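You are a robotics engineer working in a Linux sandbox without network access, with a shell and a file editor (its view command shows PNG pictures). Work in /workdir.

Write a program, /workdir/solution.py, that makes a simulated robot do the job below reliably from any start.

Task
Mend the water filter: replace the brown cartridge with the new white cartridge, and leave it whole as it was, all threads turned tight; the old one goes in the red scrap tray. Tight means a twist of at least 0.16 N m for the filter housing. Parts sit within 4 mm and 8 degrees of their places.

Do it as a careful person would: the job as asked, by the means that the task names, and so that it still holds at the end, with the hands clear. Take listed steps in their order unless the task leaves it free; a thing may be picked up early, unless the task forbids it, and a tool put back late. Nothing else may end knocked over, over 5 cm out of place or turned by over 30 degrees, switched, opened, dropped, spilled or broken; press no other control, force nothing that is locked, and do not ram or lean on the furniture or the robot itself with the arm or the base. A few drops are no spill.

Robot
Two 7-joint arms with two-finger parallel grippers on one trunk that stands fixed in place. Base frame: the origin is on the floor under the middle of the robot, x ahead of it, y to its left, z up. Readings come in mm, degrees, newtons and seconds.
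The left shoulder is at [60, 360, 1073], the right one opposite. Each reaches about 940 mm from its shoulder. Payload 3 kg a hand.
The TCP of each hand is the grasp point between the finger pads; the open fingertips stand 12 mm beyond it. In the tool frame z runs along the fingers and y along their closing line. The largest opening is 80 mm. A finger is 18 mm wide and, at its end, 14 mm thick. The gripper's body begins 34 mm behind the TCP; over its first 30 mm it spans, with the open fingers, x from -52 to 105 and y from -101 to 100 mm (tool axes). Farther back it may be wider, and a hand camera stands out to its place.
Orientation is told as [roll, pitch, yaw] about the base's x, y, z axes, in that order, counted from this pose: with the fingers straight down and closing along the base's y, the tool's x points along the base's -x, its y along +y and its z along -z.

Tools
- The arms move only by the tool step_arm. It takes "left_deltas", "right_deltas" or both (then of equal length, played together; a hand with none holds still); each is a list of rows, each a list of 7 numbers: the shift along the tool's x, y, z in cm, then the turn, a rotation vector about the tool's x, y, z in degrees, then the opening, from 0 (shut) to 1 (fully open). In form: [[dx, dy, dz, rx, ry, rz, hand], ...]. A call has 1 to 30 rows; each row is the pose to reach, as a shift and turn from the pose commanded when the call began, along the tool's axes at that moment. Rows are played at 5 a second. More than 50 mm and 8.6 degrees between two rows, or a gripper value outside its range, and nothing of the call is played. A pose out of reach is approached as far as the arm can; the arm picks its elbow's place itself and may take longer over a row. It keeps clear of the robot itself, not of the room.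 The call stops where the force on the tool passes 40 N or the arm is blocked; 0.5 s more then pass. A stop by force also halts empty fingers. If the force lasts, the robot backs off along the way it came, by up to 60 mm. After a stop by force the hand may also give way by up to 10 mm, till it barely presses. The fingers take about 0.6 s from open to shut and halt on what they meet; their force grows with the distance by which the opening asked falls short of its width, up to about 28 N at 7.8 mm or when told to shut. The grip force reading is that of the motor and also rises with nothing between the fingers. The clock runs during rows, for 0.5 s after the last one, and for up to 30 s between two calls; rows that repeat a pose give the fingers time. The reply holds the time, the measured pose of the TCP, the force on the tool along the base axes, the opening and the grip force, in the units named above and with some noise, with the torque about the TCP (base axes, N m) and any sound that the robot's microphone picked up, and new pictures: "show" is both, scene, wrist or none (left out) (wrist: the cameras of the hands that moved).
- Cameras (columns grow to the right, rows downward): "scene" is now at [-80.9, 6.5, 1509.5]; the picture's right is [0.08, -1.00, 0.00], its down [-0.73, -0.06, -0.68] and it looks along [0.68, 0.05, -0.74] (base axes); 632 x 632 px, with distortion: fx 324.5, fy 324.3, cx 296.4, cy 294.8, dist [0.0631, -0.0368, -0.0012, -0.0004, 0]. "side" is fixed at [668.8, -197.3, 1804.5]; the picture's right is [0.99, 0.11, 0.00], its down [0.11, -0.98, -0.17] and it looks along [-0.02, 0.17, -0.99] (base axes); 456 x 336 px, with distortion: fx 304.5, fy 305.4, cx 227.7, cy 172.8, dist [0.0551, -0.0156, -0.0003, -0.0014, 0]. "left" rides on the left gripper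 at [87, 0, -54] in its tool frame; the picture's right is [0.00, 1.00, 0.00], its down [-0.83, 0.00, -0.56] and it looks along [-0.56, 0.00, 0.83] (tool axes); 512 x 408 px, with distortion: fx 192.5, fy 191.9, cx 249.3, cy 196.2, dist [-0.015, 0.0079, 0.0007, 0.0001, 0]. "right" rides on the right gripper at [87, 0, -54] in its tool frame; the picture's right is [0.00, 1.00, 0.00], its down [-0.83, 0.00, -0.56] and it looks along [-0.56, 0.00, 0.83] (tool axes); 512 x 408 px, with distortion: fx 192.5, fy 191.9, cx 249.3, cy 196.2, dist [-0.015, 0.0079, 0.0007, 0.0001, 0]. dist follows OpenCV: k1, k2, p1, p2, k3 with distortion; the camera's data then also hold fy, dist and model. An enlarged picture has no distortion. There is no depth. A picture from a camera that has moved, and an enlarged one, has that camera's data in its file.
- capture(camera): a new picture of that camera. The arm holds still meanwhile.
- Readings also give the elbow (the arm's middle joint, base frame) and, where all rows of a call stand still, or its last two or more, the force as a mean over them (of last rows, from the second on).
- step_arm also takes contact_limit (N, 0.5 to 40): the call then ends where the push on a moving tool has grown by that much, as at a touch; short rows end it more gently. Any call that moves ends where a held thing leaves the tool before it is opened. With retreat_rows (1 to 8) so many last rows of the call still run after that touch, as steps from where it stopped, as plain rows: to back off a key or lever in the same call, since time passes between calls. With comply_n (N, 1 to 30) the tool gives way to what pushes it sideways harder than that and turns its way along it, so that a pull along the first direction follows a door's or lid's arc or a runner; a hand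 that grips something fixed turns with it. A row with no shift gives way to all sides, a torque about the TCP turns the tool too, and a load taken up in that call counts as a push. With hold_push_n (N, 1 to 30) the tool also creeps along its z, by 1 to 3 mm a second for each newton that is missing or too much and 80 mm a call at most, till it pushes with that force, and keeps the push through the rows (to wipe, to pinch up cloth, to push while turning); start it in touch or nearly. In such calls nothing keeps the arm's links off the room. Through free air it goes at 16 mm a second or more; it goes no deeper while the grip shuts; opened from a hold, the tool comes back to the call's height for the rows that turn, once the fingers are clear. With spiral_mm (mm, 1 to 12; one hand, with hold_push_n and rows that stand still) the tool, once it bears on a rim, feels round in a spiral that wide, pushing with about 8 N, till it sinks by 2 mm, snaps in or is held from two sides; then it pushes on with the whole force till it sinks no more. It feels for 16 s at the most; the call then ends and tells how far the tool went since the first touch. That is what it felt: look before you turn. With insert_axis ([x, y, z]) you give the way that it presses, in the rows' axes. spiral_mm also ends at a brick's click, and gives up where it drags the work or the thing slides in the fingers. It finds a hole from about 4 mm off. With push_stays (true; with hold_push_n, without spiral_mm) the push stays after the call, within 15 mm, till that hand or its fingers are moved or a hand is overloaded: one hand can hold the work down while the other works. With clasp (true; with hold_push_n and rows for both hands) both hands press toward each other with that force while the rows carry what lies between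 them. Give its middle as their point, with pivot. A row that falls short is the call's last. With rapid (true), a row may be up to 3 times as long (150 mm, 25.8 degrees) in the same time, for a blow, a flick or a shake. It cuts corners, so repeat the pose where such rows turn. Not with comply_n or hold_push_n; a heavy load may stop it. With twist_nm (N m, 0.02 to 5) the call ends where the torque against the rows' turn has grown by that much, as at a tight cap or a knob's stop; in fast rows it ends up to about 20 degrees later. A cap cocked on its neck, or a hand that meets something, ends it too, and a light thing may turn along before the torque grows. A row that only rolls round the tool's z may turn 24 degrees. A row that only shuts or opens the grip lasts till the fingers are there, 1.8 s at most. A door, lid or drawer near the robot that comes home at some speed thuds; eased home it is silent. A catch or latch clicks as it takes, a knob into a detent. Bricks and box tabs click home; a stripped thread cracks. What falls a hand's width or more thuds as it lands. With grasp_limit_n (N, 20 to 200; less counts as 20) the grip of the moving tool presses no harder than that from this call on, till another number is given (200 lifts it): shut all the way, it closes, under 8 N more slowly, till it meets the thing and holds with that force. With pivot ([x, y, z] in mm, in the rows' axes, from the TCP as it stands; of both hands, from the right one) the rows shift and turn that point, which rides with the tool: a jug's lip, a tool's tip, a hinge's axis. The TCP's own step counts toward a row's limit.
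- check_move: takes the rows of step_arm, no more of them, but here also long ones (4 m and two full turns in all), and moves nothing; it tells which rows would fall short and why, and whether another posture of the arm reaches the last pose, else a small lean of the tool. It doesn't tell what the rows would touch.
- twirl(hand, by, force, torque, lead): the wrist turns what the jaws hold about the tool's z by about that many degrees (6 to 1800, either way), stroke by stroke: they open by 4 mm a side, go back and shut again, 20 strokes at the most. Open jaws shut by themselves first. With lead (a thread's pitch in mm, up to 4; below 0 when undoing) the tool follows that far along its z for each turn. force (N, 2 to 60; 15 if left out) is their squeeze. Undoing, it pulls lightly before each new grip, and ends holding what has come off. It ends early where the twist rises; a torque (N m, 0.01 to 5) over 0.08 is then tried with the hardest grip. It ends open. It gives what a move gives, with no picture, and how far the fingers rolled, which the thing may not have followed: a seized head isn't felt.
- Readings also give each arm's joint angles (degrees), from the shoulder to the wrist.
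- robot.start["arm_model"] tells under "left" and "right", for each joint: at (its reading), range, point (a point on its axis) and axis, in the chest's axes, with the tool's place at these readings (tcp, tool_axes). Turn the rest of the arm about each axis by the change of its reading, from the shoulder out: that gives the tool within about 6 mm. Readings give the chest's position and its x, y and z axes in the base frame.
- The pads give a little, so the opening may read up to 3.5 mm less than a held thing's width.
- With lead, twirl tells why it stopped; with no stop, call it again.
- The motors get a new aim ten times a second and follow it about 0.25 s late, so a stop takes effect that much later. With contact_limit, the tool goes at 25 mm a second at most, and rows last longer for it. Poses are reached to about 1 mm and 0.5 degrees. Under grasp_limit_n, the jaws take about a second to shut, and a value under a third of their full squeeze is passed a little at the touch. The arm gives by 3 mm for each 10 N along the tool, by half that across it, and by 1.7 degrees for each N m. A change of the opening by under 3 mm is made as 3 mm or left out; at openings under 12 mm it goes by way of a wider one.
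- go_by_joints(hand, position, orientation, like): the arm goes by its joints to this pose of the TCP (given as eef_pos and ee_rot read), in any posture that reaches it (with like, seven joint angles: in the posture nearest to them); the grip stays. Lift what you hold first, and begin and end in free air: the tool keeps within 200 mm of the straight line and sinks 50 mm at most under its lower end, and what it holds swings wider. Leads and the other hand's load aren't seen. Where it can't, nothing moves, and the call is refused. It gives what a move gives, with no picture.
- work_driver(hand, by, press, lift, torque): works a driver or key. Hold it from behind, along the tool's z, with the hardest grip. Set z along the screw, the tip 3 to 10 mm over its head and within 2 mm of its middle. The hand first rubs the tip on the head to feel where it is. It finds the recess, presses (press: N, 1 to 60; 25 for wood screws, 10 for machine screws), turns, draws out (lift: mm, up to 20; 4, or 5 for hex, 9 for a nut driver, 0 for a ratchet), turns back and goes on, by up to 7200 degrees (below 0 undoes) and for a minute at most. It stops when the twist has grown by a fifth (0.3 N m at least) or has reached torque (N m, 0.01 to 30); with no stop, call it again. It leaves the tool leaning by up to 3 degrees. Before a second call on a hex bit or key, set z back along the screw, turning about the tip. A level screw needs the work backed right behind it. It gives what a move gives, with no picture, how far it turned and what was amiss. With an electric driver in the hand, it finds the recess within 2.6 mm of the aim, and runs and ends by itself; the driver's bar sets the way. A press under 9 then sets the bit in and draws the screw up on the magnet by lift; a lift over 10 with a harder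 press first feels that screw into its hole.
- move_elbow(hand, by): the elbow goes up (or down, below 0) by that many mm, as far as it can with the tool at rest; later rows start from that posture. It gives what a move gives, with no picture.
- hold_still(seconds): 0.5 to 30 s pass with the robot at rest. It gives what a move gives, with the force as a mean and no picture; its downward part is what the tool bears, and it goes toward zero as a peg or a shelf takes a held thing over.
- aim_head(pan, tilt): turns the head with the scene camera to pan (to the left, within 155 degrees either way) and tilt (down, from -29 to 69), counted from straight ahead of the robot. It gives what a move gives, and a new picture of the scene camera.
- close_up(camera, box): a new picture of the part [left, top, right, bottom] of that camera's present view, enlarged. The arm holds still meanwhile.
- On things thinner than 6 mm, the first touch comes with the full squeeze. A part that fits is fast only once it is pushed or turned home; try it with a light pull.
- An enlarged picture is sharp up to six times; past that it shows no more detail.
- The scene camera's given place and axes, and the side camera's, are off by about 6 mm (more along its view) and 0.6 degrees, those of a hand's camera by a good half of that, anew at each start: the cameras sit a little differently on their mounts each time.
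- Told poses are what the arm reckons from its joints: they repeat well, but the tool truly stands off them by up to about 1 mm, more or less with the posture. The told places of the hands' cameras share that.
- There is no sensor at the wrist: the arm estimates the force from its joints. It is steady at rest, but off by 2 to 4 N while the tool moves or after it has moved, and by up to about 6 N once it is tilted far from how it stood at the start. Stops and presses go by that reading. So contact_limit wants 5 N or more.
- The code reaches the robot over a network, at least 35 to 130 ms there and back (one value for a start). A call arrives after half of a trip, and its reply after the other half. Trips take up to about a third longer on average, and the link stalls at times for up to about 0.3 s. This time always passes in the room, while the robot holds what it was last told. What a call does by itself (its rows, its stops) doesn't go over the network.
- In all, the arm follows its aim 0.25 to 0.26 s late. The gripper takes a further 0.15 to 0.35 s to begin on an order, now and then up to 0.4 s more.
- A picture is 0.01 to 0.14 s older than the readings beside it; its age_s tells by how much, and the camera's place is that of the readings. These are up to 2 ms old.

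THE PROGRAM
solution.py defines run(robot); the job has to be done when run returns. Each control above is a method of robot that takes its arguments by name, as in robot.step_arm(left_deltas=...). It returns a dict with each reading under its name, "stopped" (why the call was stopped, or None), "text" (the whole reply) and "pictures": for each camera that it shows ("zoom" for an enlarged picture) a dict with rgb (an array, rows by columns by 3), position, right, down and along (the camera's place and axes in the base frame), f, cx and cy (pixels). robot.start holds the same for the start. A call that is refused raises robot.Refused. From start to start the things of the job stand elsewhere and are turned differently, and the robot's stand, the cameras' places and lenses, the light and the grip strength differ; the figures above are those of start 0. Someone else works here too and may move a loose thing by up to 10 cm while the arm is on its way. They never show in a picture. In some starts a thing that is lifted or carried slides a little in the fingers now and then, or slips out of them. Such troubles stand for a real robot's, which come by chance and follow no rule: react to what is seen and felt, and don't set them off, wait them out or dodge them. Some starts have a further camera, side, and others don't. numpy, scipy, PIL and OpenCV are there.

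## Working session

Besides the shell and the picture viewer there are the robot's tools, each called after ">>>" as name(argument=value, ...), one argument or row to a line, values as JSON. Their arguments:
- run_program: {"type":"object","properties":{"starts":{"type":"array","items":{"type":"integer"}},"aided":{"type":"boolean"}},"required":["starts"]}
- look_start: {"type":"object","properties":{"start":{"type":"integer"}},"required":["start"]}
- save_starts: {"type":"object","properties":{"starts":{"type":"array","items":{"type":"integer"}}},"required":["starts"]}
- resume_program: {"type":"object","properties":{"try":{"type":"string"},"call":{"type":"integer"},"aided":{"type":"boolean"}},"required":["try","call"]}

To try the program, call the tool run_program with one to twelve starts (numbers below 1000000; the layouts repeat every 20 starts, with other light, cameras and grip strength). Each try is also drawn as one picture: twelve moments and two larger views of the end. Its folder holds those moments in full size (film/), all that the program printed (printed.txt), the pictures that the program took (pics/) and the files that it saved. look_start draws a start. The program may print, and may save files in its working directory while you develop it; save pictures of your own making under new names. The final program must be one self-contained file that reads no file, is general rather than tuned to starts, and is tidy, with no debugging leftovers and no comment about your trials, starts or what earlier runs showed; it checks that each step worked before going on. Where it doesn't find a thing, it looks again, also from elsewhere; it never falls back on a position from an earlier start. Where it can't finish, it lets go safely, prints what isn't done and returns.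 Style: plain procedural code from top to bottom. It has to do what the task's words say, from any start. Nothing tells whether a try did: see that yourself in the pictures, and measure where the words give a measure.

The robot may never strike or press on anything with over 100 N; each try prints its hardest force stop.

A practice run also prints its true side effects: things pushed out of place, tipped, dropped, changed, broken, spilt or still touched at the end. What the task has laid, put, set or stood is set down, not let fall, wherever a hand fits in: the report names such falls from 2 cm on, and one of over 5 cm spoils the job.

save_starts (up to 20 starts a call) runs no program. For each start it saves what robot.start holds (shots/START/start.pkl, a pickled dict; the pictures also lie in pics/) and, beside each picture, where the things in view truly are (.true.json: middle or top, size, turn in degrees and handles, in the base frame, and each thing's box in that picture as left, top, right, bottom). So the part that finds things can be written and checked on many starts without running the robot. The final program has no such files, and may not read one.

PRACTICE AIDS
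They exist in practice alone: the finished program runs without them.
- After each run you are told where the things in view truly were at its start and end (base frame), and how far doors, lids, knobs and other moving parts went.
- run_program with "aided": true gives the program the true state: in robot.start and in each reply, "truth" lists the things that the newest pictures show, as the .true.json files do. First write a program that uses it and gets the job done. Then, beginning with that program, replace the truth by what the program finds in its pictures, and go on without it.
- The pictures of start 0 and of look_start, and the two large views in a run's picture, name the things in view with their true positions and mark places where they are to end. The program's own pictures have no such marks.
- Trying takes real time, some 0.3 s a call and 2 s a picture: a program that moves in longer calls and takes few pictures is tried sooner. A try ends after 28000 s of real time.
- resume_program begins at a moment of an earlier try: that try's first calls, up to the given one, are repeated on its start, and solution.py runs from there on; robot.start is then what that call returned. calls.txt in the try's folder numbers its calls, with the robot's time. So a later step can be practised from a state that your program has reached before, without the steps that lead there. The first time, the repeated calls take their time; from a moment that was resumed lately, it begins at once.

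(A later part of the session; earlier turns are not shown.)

>>> run_program(
  starts=[130142,141263,152384,163406,174527,185648,196769,207880,218910,229032,230153,241274],
)

```text
start 130142: the program ran to its end; ended at 372 s after 282 calls; force stops 0; side effects: none; picture: runs/048_start130142/film.png
truly, at the start (base frame, mm): water filter base middle [676.0, -76.0, 815.0], turned -156.0 degrees; white cartridge middle [696.0, 169.0, 811.0], turned -78.0 degrees; cartridge stopper middle [713.0, -50.0, 899.0], turned -156.0 degrees; filter housing middle [713.0, -50.0, 852.0], turned -156.0 degrees; brown cartridge middle [713.0, -50.0, 838.0], turned -156.0 degrees; filter scrap top [671.0, -323.0, 754.0], turned -66.0 degrees; red scrap tray middle [671.0, -323.0, 767.0], turned -66.0 degrees; teal tray middle [696.0, 169.0, 756.0], turned -78.0 degrees
truly, at the end (base frame, mm): water filter base middle [676.0, -75.0, 815.0], turned -157.0 degrees; white cartridge middle [713.0, -50.0, 838.0], turned -63.0 degrees; cartridge stopper middle [713.0, -50.0, 899.0], turned -157.0 degrees; filter housing middle [713.0, -50.0, 852.0], turned -17.0 degrees; brown cartridge middle [671.0, -325.0, 811.0], turned -156.0 degrees; filter scrap top [671.0, -323.0, 754.0], turned -66.0 degrees; red scrap tray middle [671.0, -323.0, 767.0], turned -66.0 degrees; teal tray middle [696.0, 169.0, 756.0], turned -78.0 degrees
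Could not take the housing off: the housing slipped out.
The housing is tight, at a twist of about 0.61 N m.
The filter is mended.

start 141263: the program ran to its end; ended at 364 s after 259 calls; force stops 1, the hardest at 40 N; side effects: none; picture: runs/048_start141263/film.png
truly, at the start (base frame, mm): water filter base middle [735.0, 8.0, 815.0], turned -93.0 degrees; white cartridge middle [714.0, 278.0, 811.0], turned -103.0 degrees; cartridge stopper middle [729.0, 52.0, 899.0], turned -93.0 degrees; filter housing middle [729.0, 52.0, 852.0], turned -93.0 degrees; brown cartridge middle [729.0, 52.0, 838.0], turned -93.0 degrees; filter scrap top [708.0, -236.0, 754.0], turned -71.0 degrees; red scrap tray middle [708.0, -236.0, 767.0], turned -71.0 degrees; teal tray middle [714.0, 278.0, 756.0], turned -103.0 degrees
truly, at the end (base frame, mm): water filter base middle [735.0, 8.0, 815.0], turned -93.0 degrees; white cartridge middle [730.0, 53.0, 838.0], turned -74.0 degrees; cartridge stopper middle [730.0, 52.0, 899.0], turned -126.0 degrees; filter housing middle [729.0, 53.0, 852.0], turned 2.0 degrees; brown cartridge middle [704.0, -237.0, 811.0], turned -123.0 degrees; filter scrap top [708.0, -236.0, 754.0], turned -71.0 degrees; red scrap tray middle [708.0, -236.0, 767.0], turned -71.0 degrees; teal tray middle [714.0, 278.0, 756.0], turned -103.0 degrees
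The housing is tight, at a twist of about 0.44 N m.
The filter is mended.

start 152384: the program ran to its end; ended at 346 s after 259 calls; force stops 0; side effects: none; picture: runs/048_start152384/film.png
truly, at the start (base frame, mm): water filter base middle [545.0, -48.0, 815.0], turned -76.0 degrees; white cartridge middle [578.0, 260.0, 811.0], turned -63.0 degrees; cartridge stopper middle [526.0, -7.0, 899.0], turned -76.0 degrees; filter housing middle [526.0, -7.0, 852.0], turned -76.0 degrees; brown cartridge middle [526.0, -7.0, 838.0], turned -76.0 degrees; filter scrap top [561.0, -287.0, 754.0], turned -82.0 degrees; teal tray middle [578.0, 260.0, 756.0], turned -63.0 degrees; red scrap tray middle [561.0, -287.0, 767.0], turned -82.0 degrees; water filter leaflet middle [812.0, -187.0, 883.0], turned -86.0 degrees
truly, at the end (base frame, mm): water filter base middle [546.0, -48.0, 815.0], turned -77.0 degrees; white cartridge middle [528.0, -7.0, 838.0], turned -63.0 degrees; cartridge stopper middle [528.0, -7.0, 899.0], turned -62.0 degrees; filter housing middle [528.0, -7.0, 852.0], turned 20.0 degrees; brown cartridge middle [560.0, -286.0, 811.0], turned -60.0 degrees; filter scrap top [562.0, -286.0, 754.0], turned -82.0 degrees; teal tray middle [578.0, 260.0, 756.0], turned -63.0 degrees; red scrap tray middle [562.0, -286.0, 767.0], turned -82.0 degrees
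The housing is tight, at a twist of about 0.71 N m.
The filter is mended.

start 163406: the program ran to its end; ended at 349 s after 259 calls; force stops 0; side effects: none; picture: runs/048_start163406/film.png
truly, at the start (base frame, mm): water filter base middle [578.0, 17.0, 815.0], turned -73.0 degrees; white cartridge middle [614.0, 339.0, 811.0], turned -105.0 degrees; cartridge stopper middle [557.0, 57.0, 899.0], turned -73.0 degrees; filter housing middle [557.0, 57.0, 852.0], turned -73.0 degrees; brown cartridge middle [557.0, 57.0, 838.0], turned -73.0 degrees; filter scrap top [607.0, -233.0, 754.0], turned -77.0 degrees; teal tray middle [614.0, 339.0, 756.0], turned -105.0 degrees; red scrap tray middle [607.0, -233.0, 767.0], turned -77.0 degrees; water filter leaflet middle [822.0, -160.0, 883.0], turned -87.0 degrees
truly, at the end (base frame, mm): water filter base middle [578.0, 17.0, 815.0], turned -74.0 degrees; white cartridge middle [559.0, 58.0, 838.0], turned -106.0 degrees; cartridge stopper middle [559.0, 57.0, 899.0], turned -57.0 degrees; filter housing middle [558.0, 58.0, 852.0], turned 25.0 degrees; brown cartridge middle [606.0, -235.0, 811.0], turned -59.0 degrees; filter scrap top [608.0, -232.0, 754.0], turned -77.0 degrees; teal tray middle [614.0, 339.0, 756.0], turned -105.0 degrees; red scrap tray middle [608.0, -232.0, 767.0], turned -77.0 degrees; water filter leaflet middle [822.0, -160.0, 883.0], turned -87.0 degrees
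The housing is tight, at a twist of about 0.40 N m.
The filter is mended.

start 174527: the program ran to its end; ended at 355 s after 260 calls; force stops 0; side effects: none; picture: runs/048_start174527/film.png
truly, at the start (base frame, mm): water filter base middle [633.0, 104.0, 815.0], turned -74.0 degrees; white cartridge middle [635.0, 355.0, 811.0], turned -74.0 degrees; cartridge stopper middle [612.0, 144.0, 899.0], turned -74.0 degrees; filter housing middle [612.0, 144.0, 852.0], turned -74.0 degrees; brown cartridge middle [612.0, 144.0, 838.0], turned -74.0 degrees; filter scrap top [610.0, -193.0, 754.0], turned -76.0 degrees; red scrap tray middle [610.0, -193.0, 767.0], turned -76.0 degrees; teal tray middle [635.0, 355.0, 756.0], turned -74.0 degrees; water filter leaflet middle [897.0, -103.0, 883.0], turned -81.0 degrees
truly, at the end (base frame, mm): water filter base middle [632.0, 104.0, 815.0], turned -76.0 degrees; white cartridge middle [613.0, 145.0, 838.0], turned -76.0 degrees; cartridge stopper middle [613.0, 145.0, 899.0], turned -60.0 degrees; filter housing middle [613.0, 145.0, 852.0], turned 19.0 degrees; brown cartridge middle [610.0, -193.0, 811.0], turned -43.0 degrees; filter scrap top [610.0, -192.0, 754.0], turned -76.0 degrees; red scrap tray middle [610.0, -192.0, 767.0], turned -76.0 degrees; teal tray middle [635.0, 355.0, 756.0], turned -74.0 degrees
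The housing is tight, at a twist of about 0.87 N m.
The filter is mended.

start 185648: the program ran to its end; ended at 630 s after 431 calls; force stops 0; side effects: none; picture: runs/048_start185648/film.png
truly, at the start (base frame, mm): water filter base middle [609.0, 3.0, 815.0], turned -119.0 degrees; white cartridge middle [650.0, 301.0, 811.0], turned -104.0 degrees; cartridge stopper middle [623.0, 46.0, 899.0], turned -119.0 degrees; filter housing middle [623.0, 46.0, 852.0], turned -119.0 degrees; brown cartridge middle [623.0, 46.0, 838.0], turned -119.0 degrees; filter scrap top [591.0, -228.0, 754.0], turned -85.0 degrees; red scrap tray middle [591.0, -228.0, 767.0], turned -85.0 degrees; teal tray middle [650.0, 301.0, 756.0], turned -104.0 degrees
truly, at the end (base frame, mm): water filter base middle [608.0, 18.0, 815.0], turned -118.0 degrees; white cartridge middle [621.0, 62.0, 838.0], turned -99.0 degrees; cartridge stopper middle [621.0, 62.0, 899.0], turned -177.0 degrees; filter housing middle [621.0, 61.0, 852.0], turned 106.0 degrees; brown cartridge middle [591.0, -229.0, 811.0], turned -121.0 degrees; filter scrap top [592.0, -228.0, 754.0], turned -85.0 degrees; red scrap tray middle [592.0, -228.0, 767.0], turned -85.0 degrees; teal tray middle [650.0, 301.0, 756.0], turned -104.0 degrees
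Could not put the old cartridge in the red tray: the old cartridge slipped out.
Could not screw the housing tight: the housing is not to be found.
Could not screw the housing tight: the housing does not sit on its thread.
Could not put the housing back: the housing is not to be found.
Could not put the housing back: the left hand met something.
The housing is tight, at a twist of about 0.67 N m.
The filter is mended.

start 196769: the program ran to its end; ended at 363 s after 263 calls; force stops 0; side effects: none; picture: runs/048_start196769/film.png
truly, at the start (base frame, mm): water filter base middle [669.0, 36.0, 815.0], turned -50.0 degrees; white cartridge middle [655.0, 330.0, 811.0], turned -102.0 degrees; cartridge stopper middle [633.0, 65.0, 899.0], turned -50.0 degrees; filter housing middle [633.0, 65.0, 852.0], turned -50.0 degrees; brown cartridge middle [633.0, 65.0, 838.0], turned -50.0 degrees; filter scrap top [667.0, -206.0, 754.0], turned -92.0 degrees; red scrap tray middle [667.0, -206.0, 767.0], turned -92.0 degrees; teal tray middle [655.0, 330.0, 756.0], turned -102.0 degrees
truly, at the end (base frame, mm): water filter base middle [668.0, 37.0, 815.0], turned -50.0 degrees; white cartridge middle [634.0, 66.0, 838.0], turned -103.0 degrees; cartridge stopper middle [634.0, 65.0, 899.0], turned -51.0 degrees; filter housing middle [633.0, 65.0, 852.0], turned 44.0 degrees; brown cartridge middle [665.0, -204.0, 811.0], turned -50.0 degrees; filter scrap top [667.0, -206.0, 754.0], turned -92.0 degrees; teal tray middle [655.0, 330.0, 756.0], turned -102.0 degrees; red scrap tray middle [667.0, -206.0, 767.0], turned -92.0 degrees
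The housing is tight, at a twist of about 0.53 N m.
The filter is mended.

start 207880: the program ran to its end; ended at 364 s after 258 calls; force stops 0; side effects: none; picture: runs/048_start207880/film.png
truly, at the start (base frame, mm): water filter base middle [635.0, -18.0, 815.0], turned -76.0 degrees; white cartridge middle [685.0, 276.0, 811.0], turned -65.0 degrees; cartridge stopper middle [616.0, 23.0, 899.0], turned -76.0 degrees; filter housing middle [616.0, 23.0, 852.0], turned -76.0 degrees; brown cartridge middle [616.0, 23.0, 838.0], turned -76.0 degrees; filter scrap top [674.0, -308.0, 754.0], turned -71.0 degrees; red scrap tray middle [674.0, -308.0, 767.0], turned -71.0 degrees; water filter leaflet middle [917.0, -222.0, 883.0], turned -87.0 degrees; teal tray middle [685.0, 276.0, 756.0], turned -65.0 degrees
truly, at the end (base frame, mm): water filter base middle [635.0, -17.0, 815.0], turned -76.0 degrees; white cartridge middle [616.0, 25.0, 838.0], turned -65.0 degrees; cartridge stopper middle [616.0, 25.0, 899.0], turned -60.0 degrees; filter housing middle [617.0, 24.0, 852.0], turned 20.0 degrees; brown cartridge middle [673.0, -310.0, 811.0], turned -46.0 degrees; filter scrap top [674.0, -308.0, 754.0], turned -71.0 degrees; red scrap tray middle [674.0, -308.0, 767.0], turned -71.0 degrees; teal tray middle [685.0, 276.0, 756.0], turned -65.0 degrees
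The housing is tight, at a twist of about 0.66 N m.
The filter is mended.

start 218910: the program ran to its end; ended at 346 s after 260 calls; force stops 0; side effects: none; picture: runs/048_start218910/film.png
truly, at the start (base frame, mm): water filter base middle [450.0, -56.0, 815.0], turned -73.0 degrees; white cartridge middle [507.0, 262.0, 811.0], turned -98.0 degrees; cartridge stopper middle [428.0, -16.0, 899.0], turned -73.0 degrees; filter housing middle [428.0, -16.0, 852.0], turned -73.0 degrees; brown cartridge middle [428.0, -16.0, 838.0], turned -73.0 degrees; filter scrap top [462.0, -304.0, 754.0], turned -90.0 degrees; water filter leaflet middle [701.0, -232.0, 883.0], turned -88.0 degrees; red scrap tray middle [462.0, -304.0, 767.0], turned -90.0 degrees; teal tray middle [507.0, 262.0, 756.0], turned -98.0 degrees; window handle middle [917.0, -244.0, 1377.0], turned to 0.0 degrees (shut 0.0, open 90.0)
truly, at the end (base frame, mm): water filter base middle [450.0, -53.0, 815.0], turned -72.0 degrees; white cartridge middle [428.0, -13.0, 838.0], turned -98.0 degrees; cartridge stopper middle [429.0, -13.0, 899.0], turned -58.0 degrees; filter housing middle [429.0, -14.0, 852.0], turned 20.0 degrees; brown cartridge middle [462.0, -305.0, 811.0], turned -58.0 degrees; filter scrap top [463.0, -303.0, 754.0], turned -90.0 degrees; water filter leaflet middle [701.0, -232.0, 883.0], turned -88.0 degrees; teal tray middle [507.0, 262.0, 756.0], turned -98.0 degrees; red scrap tray middle [463.0, -303.0, 767.0], turned -90.0 degrees
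truly, parts that move: window handle turns from 0 (shut) to 90 (open) degrees: 0 at the start, 0 to 0 on the way, 0 at the end
The housing is tight, at a twist of about 0.69 N m.
The filter is mended.

start 229032: the program ran to its end; ended at 355 s after 266 calls; force stops 0; side effects: none; picture: runs/048_start229032/film.png
truly, at the start (base frame, mm): water filter base middle [564.0, 12.0, 815.0], turned -100.0 degrees; white cartridge middle [618.0, 296.0, 811.0], turned -122.0 degrees; cartridge stopper middle [563.0, 57.0, 899.0], turned -100.0 degrees; filter housing middle [563.0, 57.0, 852.0], turned -100.0 degrees; brown cartridge middle [563.0, 57.0, 838.0], turned -100.0 degrees; filter scrap top [563.0, -234.0, 754.0], turned -74.0 degrees; teal tray middle [618.0, 296.0, 756.0], turned -122.0 degrees; red scrap tray middle [563.0, -234.0, 767.0], turned -74.0 degrees; water filter leaflet middle [788.0, -171.0, 883.0], turned -86.0 degrees
truly, at the end (base frame, mm): water filter base middle [564.0, 11.0, 815.0], turned -103.0 degrees; white cartridge middle [566.0, 57.0, 838.0], turned -125.0 degrees; cartridge stopper middle [566.0, 57.0, 899.0], turned -135.0 degrees; filter housing middle [565.0, 57.0, 852.0], turned -5.0 degrees; brown cartridge middle [562.0, -233.0, 811.0], turned -129.0 degrees; filter scrap top [563.0, -234.0, 754.0], turned -74.0 degrees; red scrap tray middle [563.0, -234.0, 767.0], turned -74.0 degrees; teal tray middle [618.0, 296.0, 756.0], turned -122.0 degrees; water filter leaflet middle [788.0, -171.0, 883.0], turned -86.0 degrees
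The housing is tight, at a twist of about 0.74 N m.
The filter is mended.

start 230153: the program ran to its end; ended at 356 s after 260 calls; force stops 0; side effects: none; picture: runs/048_start230153/film.png
truly, at the start (base frame, mm): water filter base middle [641.0, 48.0, 815.0], turned -90.0 degrees; white cartridge middle [722.0, 331.0, 811.0], turned -69.0 degrees; cartridge stopper middle [632.0, 92.0, 899.0], turned -90.0 degrees; filter housing middle [632.0, 92.0, 852.0], turned -90.0 degrees; brown cartridge middle [632.0, 92.0, 838.0], turned -90.0 degrees; filter scrap top [652.0, -182.0, 754.0], turned -91.0 degrees; red scrap tray middle [652.0, -182.0, 767.0], turned -91.0 degrees; teal tray middle [722.0, 331.0, 756.0], turned -69.0 degrees
truly, at the end (base frame, mm): water filter base middle [640.0, 48.0, 815.0], turned -91.0 degrees; white cartridge middle [633.0, 92.0, 838.0], turned -55.0 degrees; cartridge stopper middle [633.0, 92.0, 899.0], turned -61.0 degrees; filter housing middle [632.0, 93.0, 852.0], turned 8.0 degrees; brown cartridge middle [651.0, -183.0, 811.0], turned -60.0 degrees; filter scrap top [652.0, -182.0, 754.0], turned -91.0 degrees; red scrap tray middle [652.0, -182.0, 767.0], turned -91.0 degrees; teal tray middle [722.0, 331.0, 756.0], turned -69.0 degrees
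The housing is tight, at a twist of about 0.46 N m.
The filter is mended.

start 241274: the program ran to its end; ended at 361 s after 258 calls; force stops 0; side effects: none; picture: runs/048_start241274/film.png
truly, at the start (base frame, mm): water filter base middle [731.0, 11.0, 815.0], turned -78.0 degrees; white cartridge middle [757.0, 329.0, 811.0], turned -87.0 degrees; cartridge stopper middle [714.0, 53.0, 899.0], turned -78.0 degrees; filter housing middle [714.0, 53.0, 852.0], turned -78.0 degrees; brown cartridge middle [714.0, 53.0, 838.0], turned -78.0 degrees; filter scrap top [705.0, -242.0, 754.0], turned -69.0 degrees; teal tray middle [757.0, 329.0, 756.0], turned -87.0 degrees; red scrap tray middle [705.0, -242.0, 767.0], turned -69.0 degrees
truly, at the end (base frame, mm): water filter base middle [732.0, 13.0, 815.0], turned -78.0 degrees; white cartridge middle [714.0, 54.0, 838.0], turned -87.0 degrees; cartridge stopper middle [714.0, 54.0, 899.0], turned -48.0 degrees; filter housing middle [714.0, 54.0, 852.0], turned 22.0 degrees; brown cartridge middle [702.0, -243.0, 811.0], turned -48.0 degrees; filter scrap top [706.0, -242.0, 754.0], turned -69.0 degrees; red scrap tray middle [706.0, -242.0, 767.0], turned -69.0 degrees; teal tray middle [757.0, 329.0, 756.0], turned -87.0 degrees
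The housing is tight, at a twist of about 0.39 N m.
The filter is mended.
```

```bash
cd /workdir && cmp solution.py final_v3.py && echo same && wc -l solution.py && ls runs | tail -15 && cat runs/048_start185648/printed.txt && echo ---- && cat runs/048_start141263/printed.txt; grep -n -i "stop" runs/048_start141263/calls.txt | head -20
```

```text
same
1192 solution.py
047_start971125
047_start982231
047_start993337
048_start130142
048_start141263
048_start152384
048_start163406
048_start174527
048_start185648
048_start196769
048_start207880
048_start218910
048_start229032
048_start230153
048_start241274
Could not put the old cartridge in the red tray: the old cartridge slipped out.
Could not screw the housing tight: the housing is not to be found.
Could not screw the housing tight: the housing does not sit on its thread.
Could not put the housing back: the housing is not to be found.
Could not put the housing back: the left hand met something.
The housing is tight, at a twist of about 0.67 N m.
The filter is mended.
----
The housing is tight, at a twist of about 0.44 N m.
The filter is mended.
```

View /workdir/runs/048_start185648/film.png

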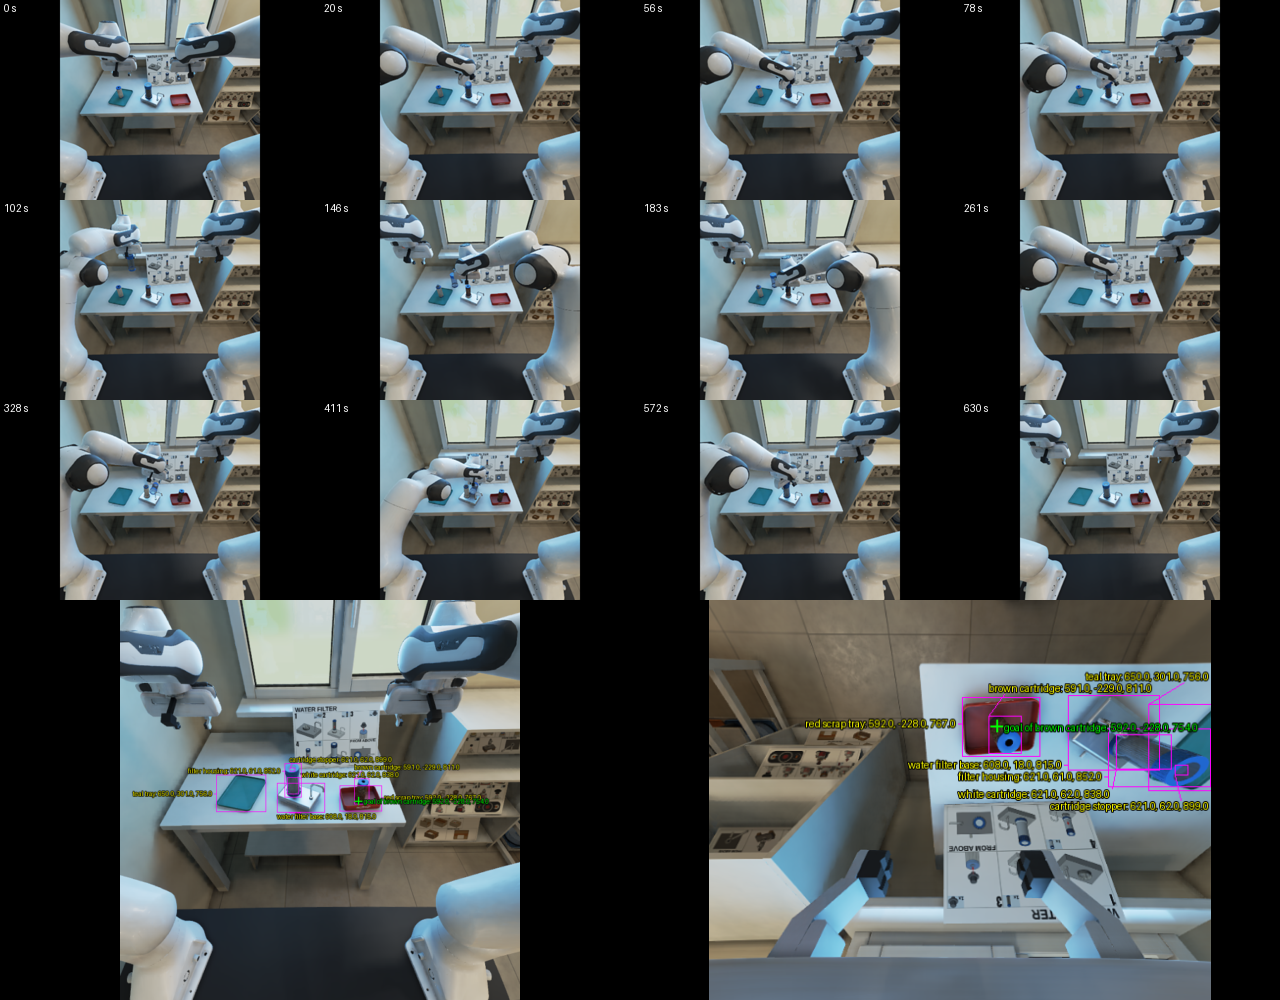

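```bash
cd /workdir && ls runs/048_start185648 runs/048_start185648/film && cut -c1-170 runs/048_start185648/calls.txt | sed -n 1,400p | awk 'NR>=75' | head -190
```

```text
runs/048_start185648:
calls.txt
film
film.png
pics
printed.txt
solution.py

runs/048_start185648/film:
00_0s.png
01_20s.png
02_56s.png
03_78s.png
04_102s.png
05_146s.png
06_183s.png
07_261s.png
08_328s.png
09_411s.png
10_572s.png
11_630s.png
75 110.5 s step_arm
76 111.7 s step_arm
77 112.4 s step_arm
78 112.5 s close_up
79 113.4 s step_arm
80 115.6 s step_arm
81 115.6 s close_up
82 118.2 s step_arm
83 119.1 s step_arm
84 119.9 s step_arm
85 120.7 s step_arm
86 122.2 s step_arm
87 124.0 s step_arm
88 125.1 s step_arm
89 125.2 s close_up
90 127.7 s step_arm
91 128.5 s step_arm
92 128.5 s close_up
93 130.6 s step_arm
94 130.6 s close_up
95 132.0 s close_up
96 132.9 s step_arm
97 134.4 s step_arm
98 136.5 s step_arm
99 137.8 s step_arm
100 138.8 s step_arm
101 139.6 s step_arm
102 139.6 s close_up
103 142.2 s step_arm
104 145.8 s step_arm
105 145.9 s close_up
106 147.8 s step_arm
107 147.8 s close_up
108 150.0 s step_arm
109 150.1 s close_up
110 153.8 s step_arm
111 153.9 s close_up
112 157.3 s step_arm
113 157.3 s close_up
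114 160.0 s step_arm
115 161.6 s step_arm
116 162.4 s step_arm
117 164.9 s step_arm
118 167.0 s step_arm
119 168.8 s step_arm
120 170.4 s step_arm
121 171.2 s step_arm
122 172.3 s step_arm
123 173.1 s step_arm
124 173.1 s close_up
125 175.9 s step_arm
126 175.9 s close_up
127 178.4 s step_arm
128 180.1 s step_arm
129 182.8 s step_arm
130 184.6 s step_arm
131 186.9 s step_arm
132 187.0 s close_up
133 187.3 s capture
134 190.2 s step_arm
135 191.3 s step_arm
136 191.4 s capture
137 191.6 s close_up
138 192.9 s step_arm
139 193.6 s step_arm
140 194.4 s step_arm
141 196.7 s step_arm
142 198.9 s step_arm
143 200.3 s step_arm
144 201.4 s step_arm
145 202.2 s step_arm
146 202.2 s close_up
147 205.9 s step_arm
148 208.3 s step_arm
149 208.3 s close_up
150 210.0 s step_arm
151 211.7 s step_arm
152 213.6 s step_arm
153 214.4 s step_arm
154 215.1 s step_arm
155 217.0 s step_arm
156 218.8 s step_arm
157 218.8 s close_up
158 221.5 s step_arm
159 221.5 s close_up
160 222.7 s step_arm
161 222.8 s close_up
162 222.9 s close_up
163 223.9 s step_arm
164 224.7 s step_arm
165 225.5 s step_arm
166 227.8 s step_arm
167 229.9 s step_arm
168 231.2 s step_arm
169 232.6 s step_arm
170 233.4 s step_arm
171 233.4 s close_up
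172 235.8 s step_arm
173 235.9 s close_up
174 237.2 s step_arm
175 238.9 s step_arm
176 239.6 s step_arm
177 242.2 s step_arm
178 242.9 s step_arm
179 243.7 s step_arm
180 245.6 s step_arm
181 247.1 s step_arm
182 247.2 s close_up
183 248.4 s step_arm
184 248.4 s close_up
185 250.8 s step_arm
186 253.0 s step_arm
187 253.0 s close_up
188 253.2 s close_up
189 254.2 s step_arm
190 260.8 s step_arm
191 262.0 s step_arm
192 263.7 s step_arm
193 265.1 s step_arm
194 266.1 s step_arm
195 266.8 s step_arm
196 268.6 s step_arm
197 268.6 s close_up
198 271.5 s step_arm
199 271.5 s close_up
200 276.8 s step_arm
201 277.8 s step_arm
202 277.8 s close_up
203 280.4 s step_arm
204 282.5 s step_arm
205 282.6 s close_up
206 286.6 s step_arm
207 290.7 s step_arm
208 290.8 s close_up
209 293.0 s move_elbow
210 294.7 s step_arm
211 298.1 s step_arm
212 298.2 s close_up
213 305.4 s step_arm
214 305.5 s close_up
215 308.7 s step_arm
216 309.7 s step_arm
217 309.7 s close_up
218 312.3 s step_arm
219 313.1 s step_arm
220 314.0 s step_arm
221 314.1 s close_up
222 317.2 s step_arm
223 319.0 s step_arm
224 319.0 s close_up
225 323.6 s step_arm
226 323.7 s close_up
227 327.6 s step_arm
228 331.7 s step_arm
229 331.8 s close_up
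230 334.0 s move_elbow
231 335.7 s step_arm
232 339.1 s step_arm
233 339.1 s close_up
234 346.6 s step_arm
235 346.7 s close_up
236 349.7 s step_arm
237 350.7 s step_arm
238 350.7 s close_up
239 353.1 s step_arm
240 353.8 s step_arm
241 354.8 s step_arm
242 354.8 s close_up
243 357.1 s step_arm
244 357.9 s step_arm
245 358.9 s step_arm
246 359.0 s close_up
247 361.2 s step_arm
248 363.4 s step_arm
249 363.5 s close_up
250 366.3 s step_arm
251 367.3 s step_arm
252 367.3 s close_up
253 369.7 s step_arm
254 370.6 s step_arm
255 371.5 s step_arm
256 371.6 s close_up
257 373.8 s step_arm
258 376.5 s step_arm
259 376.6 s close_up
260 378.7 s move_elbow
261 382.5 s step_arm
262 382.5 s close_up
263 388.9 s step_arm
264 389.0 s close_up
```

```bash
cd /workdir && cat p3_job.py
```

```text
# ---- The job ----

PITCH = 3.0  # of the housing's thread
THREAD = 3 * 360.0  # the turn from tight to free
STROKE = 168.0  # the turn in one grip
STROKE_YAWS = (-120.0, 48.0)  # the hand's turns at which a stroke begins: to undo, to do up
GIVE = 1.7  # of the wrist, in degrees for each N m
OVER_FILTER = 115 + 19 + 22  # over the seat, with room to spare above the cartridge and its stopper
TRIES = 5  # for each step; those that end in a slip count only toward the total


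def find_things(rig):
    """Finds the filter and the new cartridge with the head, and sets the left hand's camera right on the filter."""
    for pan, tilt in ((0, 45), (12, 52), (-12, 40)):
        note_lens(rig, 'scene', ask(rig, 'aim_head', pan=pan, tilt=tilt)['pictures']['scene'])
        view = survey(rig)
        housing, housing_score = search_standing(view, HOUSING, np.array([620, 60, SEAT + 141]), (300, 560))
        white, white_score = search_standing(view, CARTRIDGE, np.array([620, 60, TRAY_FLOOR + 115]), (300, 560))
        if housing_score > 0.24 and white_score > 0.35:
            break
        for hand, side in SIDES.items():
            reach(rig, hand, np.array([560, 300 * side, 1200]), upright(0), 30)
    else:
        raise Trouble('the filter and the new cartridge are not both to be seen')
    housing = fit_standing(view, HOUSING, housing, 4)[0]
    things = rig['things'] = {'housing': standing(HOUSING, housing), 'new cartridge': standing(CARTRIDGE, white)}
    note_seat(rig, things['housing'])
    rig['tap'] = find_base(view, seat(rig))[1]
    rest(rig, 'right')
    calibrate(rig, 'left', 'housing', SEAT + 141)
    note_seat(rig, things['housing'])
    rig['shut height'] = things['housing']['top'][2]
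    error = things['housing']['top'] - housing
    if np.linalg.norm(error) < 35:
        rig['mount']['scene'][:3] += error @ view['axes']
        things['new cartridge']['top'] += at_height(error, 0)


def turn_housing(rig, by, step, **options):
    """Turns the held housing, inward for by > 0, along its thread. Gives how far the hand went."""
    before = tool_pose(rig, 'left')[1]
    angles = np.linspace(0, by, int(np.ceil(abs(by) / step)) + 1)[1:]
    still = [0] * 3 if 'hold_push_n' in options else []
    play(rig, 'left', [(0, 0, PITCH * a / 360, 0, 0, a) for a in [*still, *angles]], **options)
    return Rotation.from_matrix(before.T @ tool_pose(rig, 'left')[1]).as_rotvec(degrees=True)[2]


def grip_housing_again(rig, out, yaw):
    """Opens, rolls back to yaw and grips the housing, which is undone by the angle out."""
    let_go(rig, 'left')
    back = rig['now']['left_ee_rot'][2] - yaw
    if abs(back) > 1:
        play(rig, 'left', [(0, 0, 0, 0, 0, a) for a in np.linspace(0, back, int(np.ceil(abs(back) / 23.9)) + 1)[1:]])
    housing = standing(HOUSING, at_height(seat(rig), rig['shut height'] + PITCH * np.clip(out, 0, THREAD) / 360))
    reach(rig, 'left', *grip_pose(rig, housing, yaw), 0.6)
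    grip(rig, 'left', 'housing', housing)


def undone_by(rig):
    """By about how many degrees the housing is undone, going by its height."""
    return (rig['things']['housing']['top'][2] - rig['shut height']) * 360 / PITCH


def break_loose(rig):
    """Undoes the tight part of the thread slowly, pressing down so that the base stays put. Gives the angle undone."""
    rig['tap'] = find_base(look(rig, 'scene', seat(rig), 180), seat(rig))[1]
    for push in (15, 28):
        went = turn_housing(rig, -48, 2, hold_push_n=push)
        tap = find_base(look(rig, 'scene', seat(rig), 180), seat(rig))[1]
        base_turn = (heading(tap) - heading(rig['tap'])) % 360
        if not 10 < base_turn < 55:
            return -went
        turn_housing(rig, base_turn, 3)
        grip_housing_again(rig, 0, STROKE_YAWS[0])
    raise Trouble('the base turns with the housing')


def unscrew(rig, yaw):
    """Turns the housing on the filter until a light pull lifts it."""
    out = undone_by(rig)
    pick(rig, 'left', 'housing', rig['things']['housing'], yaw)
    if out < 180:
        out = break_loose(rig)
    for stroke in range(12):
        if out > THREAD + 30 or stroke == 0 and out > THREAD - 180:
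            place, axes = tool_pose(rig, 'left')
            if not move(rig, 'left', place - 12 * axes[:, 2], axes, step=1.2, contact_limit=7):
                return
        grip_housing_again(rig, out, STROKE_YAWS[0])
        out -= turn_housing(rig, -STROKE, 24)
    raise Trouble('the housing does not come off')


def take_housing(rig):
    """Takes the housing up from wherever it is; from the filter it is unscrewed and drawn off over the cartridge."""
    things, yaw = rig['things'], None
    if not rig['held']['left']:
        yaw = locate(rig, 'left', 'housing', STROKE_YAWS[0] if on_filter(things['housing']) else None)
        if on_filter(things['housing']):
            things.setdefault('old cartridge', standing(PLUGGED, seat(rig) + 115 * UP))
            unscrew(rig, yaw)
    housing = load_of(rig, 'left') if rig['held']['left'] else things['housing']
    take(rig, 'left', 'housing', SEAT + OVER_FILTER if apart(housing['top'], seat(rig)) < 50 else TABLE + 60, yaw)


def open_filter(rig):
    """Takes the housing off and stands it on the table."""
    take_housing(rig)
    white = rig['things']['new cartridge']
    top, score = search_standing(survey(rig), CARTRIDGE, white['top'], (130, 130))
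    if score > 0.35:
        white['top'] = top
    locate(rig, 'left', 'housing', park(rig, 'left'))
    if lean(rig['things']['housing']['up']) > 5:
        raise Trouble('the housing does not stand upright')


def move_stopper(rig):
    """Moves the stopper from the old cartridge into the new one."""
    old, new = rig['things']['old cartridge'], rig['things']['new cartridge']
    if not rig['held']['left']:
        yaw = locate(rig, 'left', 'old cartridge')
        if old['part'] is PLUGGED:
            pick(rig, 'left', 'stopper', dict(old, part=STOPPER, top=old['top'] + 18.6 * old['up']), yaw)
            old['part'] = CARTRIDGE
            lift(rig, 'left', old['top'][2] + 24)
    if rig['held']['left']:
        yaw = locate(rig, 'left', 'new cartridge', free_yaw(rig, lambda yaw: grip_pose(rig, new, yaw)), 28)
        measure_hold(rig, 'left')
        set_down(rig, 'left', new['top'] - 12 * UP, yaw, new['top'][2], 2.5)
        new['part'] = PLUGGED
    locate(rig, 'left', 'new cartridge')
    if new['part'] is not PLUGGED:
        raise Trouble('the stopper is not in the new cartridge')


def over_red_tray(rig, hand):
    """Brings the load over the red tray, wherever that stands now, and notes the middle of the tray's floor."""
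    middle = find_red_tray(look_wide(rig, hand))
    for _ in range(4):
        if middle is None:
            rest(rig, hand)
            middle = find_red_tray(survey(rig))
        if middle is not None:
            rig['red tray'] = middle
            go_over(rig, hand, *standing_pose(rig, hand, middle + 60 * UP, 0))
            middle = find_red_tray(look_wide(rig, hand))
            if middle is not None and apart(middle, rig['red tray']) < 12:
                rig['red tray'] = middle
                return
    raise Trouble('the red tray is not to be seen')


def is_scrapped(rig):
    """Looks if the old cartridge is in the red tray."""
    if rig['held']['right'] or 'red tray' not in rig:
        return False
    locate(rig, 'right', 'old cartridge', 0)
    return apart(middle_of(rig['things']['old cartridge']), rig['red tray']) < 35


def scrap_old(rig):
    """Stands the old cartridge in the red tray."""
    rest(rig, 'left')
    if not rig['mount']['right'].any():
        calibrate(rig, 'right', 'old cartridge', SEAT + 115)
    if not is_scrapped(rig):
        take(rig, 'right', 'old cartridge', SEAT + 120)
        over_red_tray(rig, 'right')
        measure_hold(rig, 'right')
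        set_down(rig, 'right', rig['red tray'], 0, TRAY_FLOOR + 30, 8)
        if not is_scrapped(rig):
            raise Trouble('the old cartridge is not in the red tray')
    rest(rig, 'right')


def seat_new(rig):
    """Sets the new cartridge, with the stopper, on the spigot."""
    take(rig, 'left', 'new cartridge', SEAT + 52)
    for over in (115, 52):
        locate(rig, 'left', 'collar', 0, over)
    measure_hold(rig, 'left')
    goal = seat(rig)
    set_down(rig, 'left', goal, 0, SEAT + 27, 3)
    locate(rig, 'left', 'new cartridge', 0)
    new = rig['things']['new cartridge']
    if np.linalg.norm(new['top'] - 115 * UP - goal) > 4:
        rig['things']['collar']['top'] = goal
        raise Trouble('the new cartridge is not on its seat')
    if new['part'] is not PLUGGED:
        raise Trouble('the stopper is no longer in the new cartridge')


def put_housing_on(rig):
    """Sets the housing over the new cartridge, down on its thread."""
    take_housing(rig)
    locate(rig, 'left', 'collar', 0, OVER_FILTER)
    rig['things']['new cartridge']['top'] = seat(rig) + 115 * UP
    measure_hold(rig, 'left')
    set_down(rig, 'left', seat(rig) + 9 * UP, 0, SEAT + 134, 2.5)


def tighten(rig, out):
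    """Turns the held housing in, fast at first and then a little at a time. Gives the twist at which it is tight.

    A light press keeps the base from turning along. The twist is gauged both by the torque reading and by how
    far the wrist gives, less what these show while the thread runs free. It is tight at the hard stop, or where
    the twist stays well over what is asked.
    """
    gauge = []
    for _ in range(10):
        play(rig, 'left', [(0, 0, 3, 0, 0, 0)])
        left, lag = STROKE, 0.0
        if out > 75:
            went = turn_housing(rig, min(STROKE, out - 72), 24, twist_nm=0.45)
            left, out = left - went, out - went
        for _ in range(int(left / 3)):
            went = turn_housing(rig, 3, 3)
            lag, out = lag + 3 - went, out - went
            gauge.append((lag / GIVE + rig['now']['left_torque'][2]) / 2)
            twists = np.array(gauge) - np.clip(np.median(gauge[:8]), -0.1, 0.15)
            if twists[-2:].min() > 0.38 or twists[-7:-3].sum() > 4 * 0.26 or twists[-12:].sum() > 12 * 0.2:
                return twists[-2:].mean()
        grip_housing_again(rig, out, STROKE_YAWS[1])
    raise Trouble('the housing does not get tight')


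def screw_on(rig):
    """Screws the housing tight and checks that it is all the way down."""
    yaw = locate(rig, 'left', 'housing', STROKE_YAWS[1])
    housing, out = rig['things']['housing'], undone_by(rig)
    if not on_filter(housing) or lean(housing['up']) > 3 or out > THREAD + 360:
        rig['done'].discard(put_housing_on)
        raise Trouble('the housing does not sit on its thread')
    pick(rig, 'left', 'housing', housing, yaw)
    twist = tighten(rig, THREAD if out > THREAD - 150 else out - 100)
    let_go(rig, 'left')
    locate(rig, 'left', 'housing', rig['now']['left_ee_rot'][2])
    if undone_by(rig) > 180:
        rig['done'].discard(put_housing_on)
        raise Trouble('the housing binds before it is down')
    print('The housing is tight, at a twist of about %.2f N m.' % twist)


def clear_hands(rig):
    """Puts down what a hand may still hold, and takes both hands away."""
    for hand in SIDES:
        if rig['held'][hand] and lies(rig['held'][hand]['was']):
            lay_down(rig, hand)
        elif rig['held'][hand]:
            park(rig, hand)
        rest(rig, hand)


STEPS = {find_things: 'find the filter and the new cartridge', open_filter: 'take the housing off',
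         move_stopper: 'move the stopper to the new cartridge', scrap_old: 'put the old cartridge in the red tray',
         seat_new: 'set the new cartridge on the filter', put_housing_on: 'put the housing back',
         screw_on: 'screw the housing tight', clear_hands: 'take the hands clear'}


def attempt(rig, step):
    """Tries a step. After trouble, a housing that sits on the filter is let go, so that it is never pulled at."""
    try:
        step(rig)
        rig['done'].add(step)
    except (Trouble, rig['robot'].Refused) as trouble:
        print('Could not %s: %s.' % (STEPS[step], trouble))
        rig['failures'][step] += 0 if isinstance(trouble, Slip) else 1
        held = rig['held']['left']
        if held and held['part'] is HOUSING:
            housing = load_of(rig, 'left')
            if on_filter(housing) and apart(foot_of(housing), seat(rig)) < 12:
                let_go(rig, 'left')


def work_through(rig):
    """Tries the first step that is not done, again and again, and says how the job ended."""
    for _ in range(len(STEPS) * TRIES):
        undone = [step for step in STEPS if step not in rig['done']]
        if not undone:
            print('The filter is mended.')
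            return
        if rig['failures'][undone[0]] == TRIES:
            break
        attempt(rig, undone[0])
    if rig['things']:
        attempt(rig, clear_hands)
    print('Not done: %s.' % '; '.join(what for step, what in STEPS.items() if step not in rig['done']))


def run(robot):
    rig = {'robot': robot, 'now': dict(robot.start), 'lens': {}, 'things': {},
           'done': set(), 'failures': dict.fromkeys(STEPS, 0),
           'mount': {camera: np.zeros(6) for camera in ('scene', 'left', 'right')},
           'opening': dict.fromkeys(SIDES, OPEN), 'held': dict.fromkeys(SIDES)}
    for hand in SIDES:
        note_lens(rig, hand, robot.start['pictures'][hand])
    work_through(rig)
```

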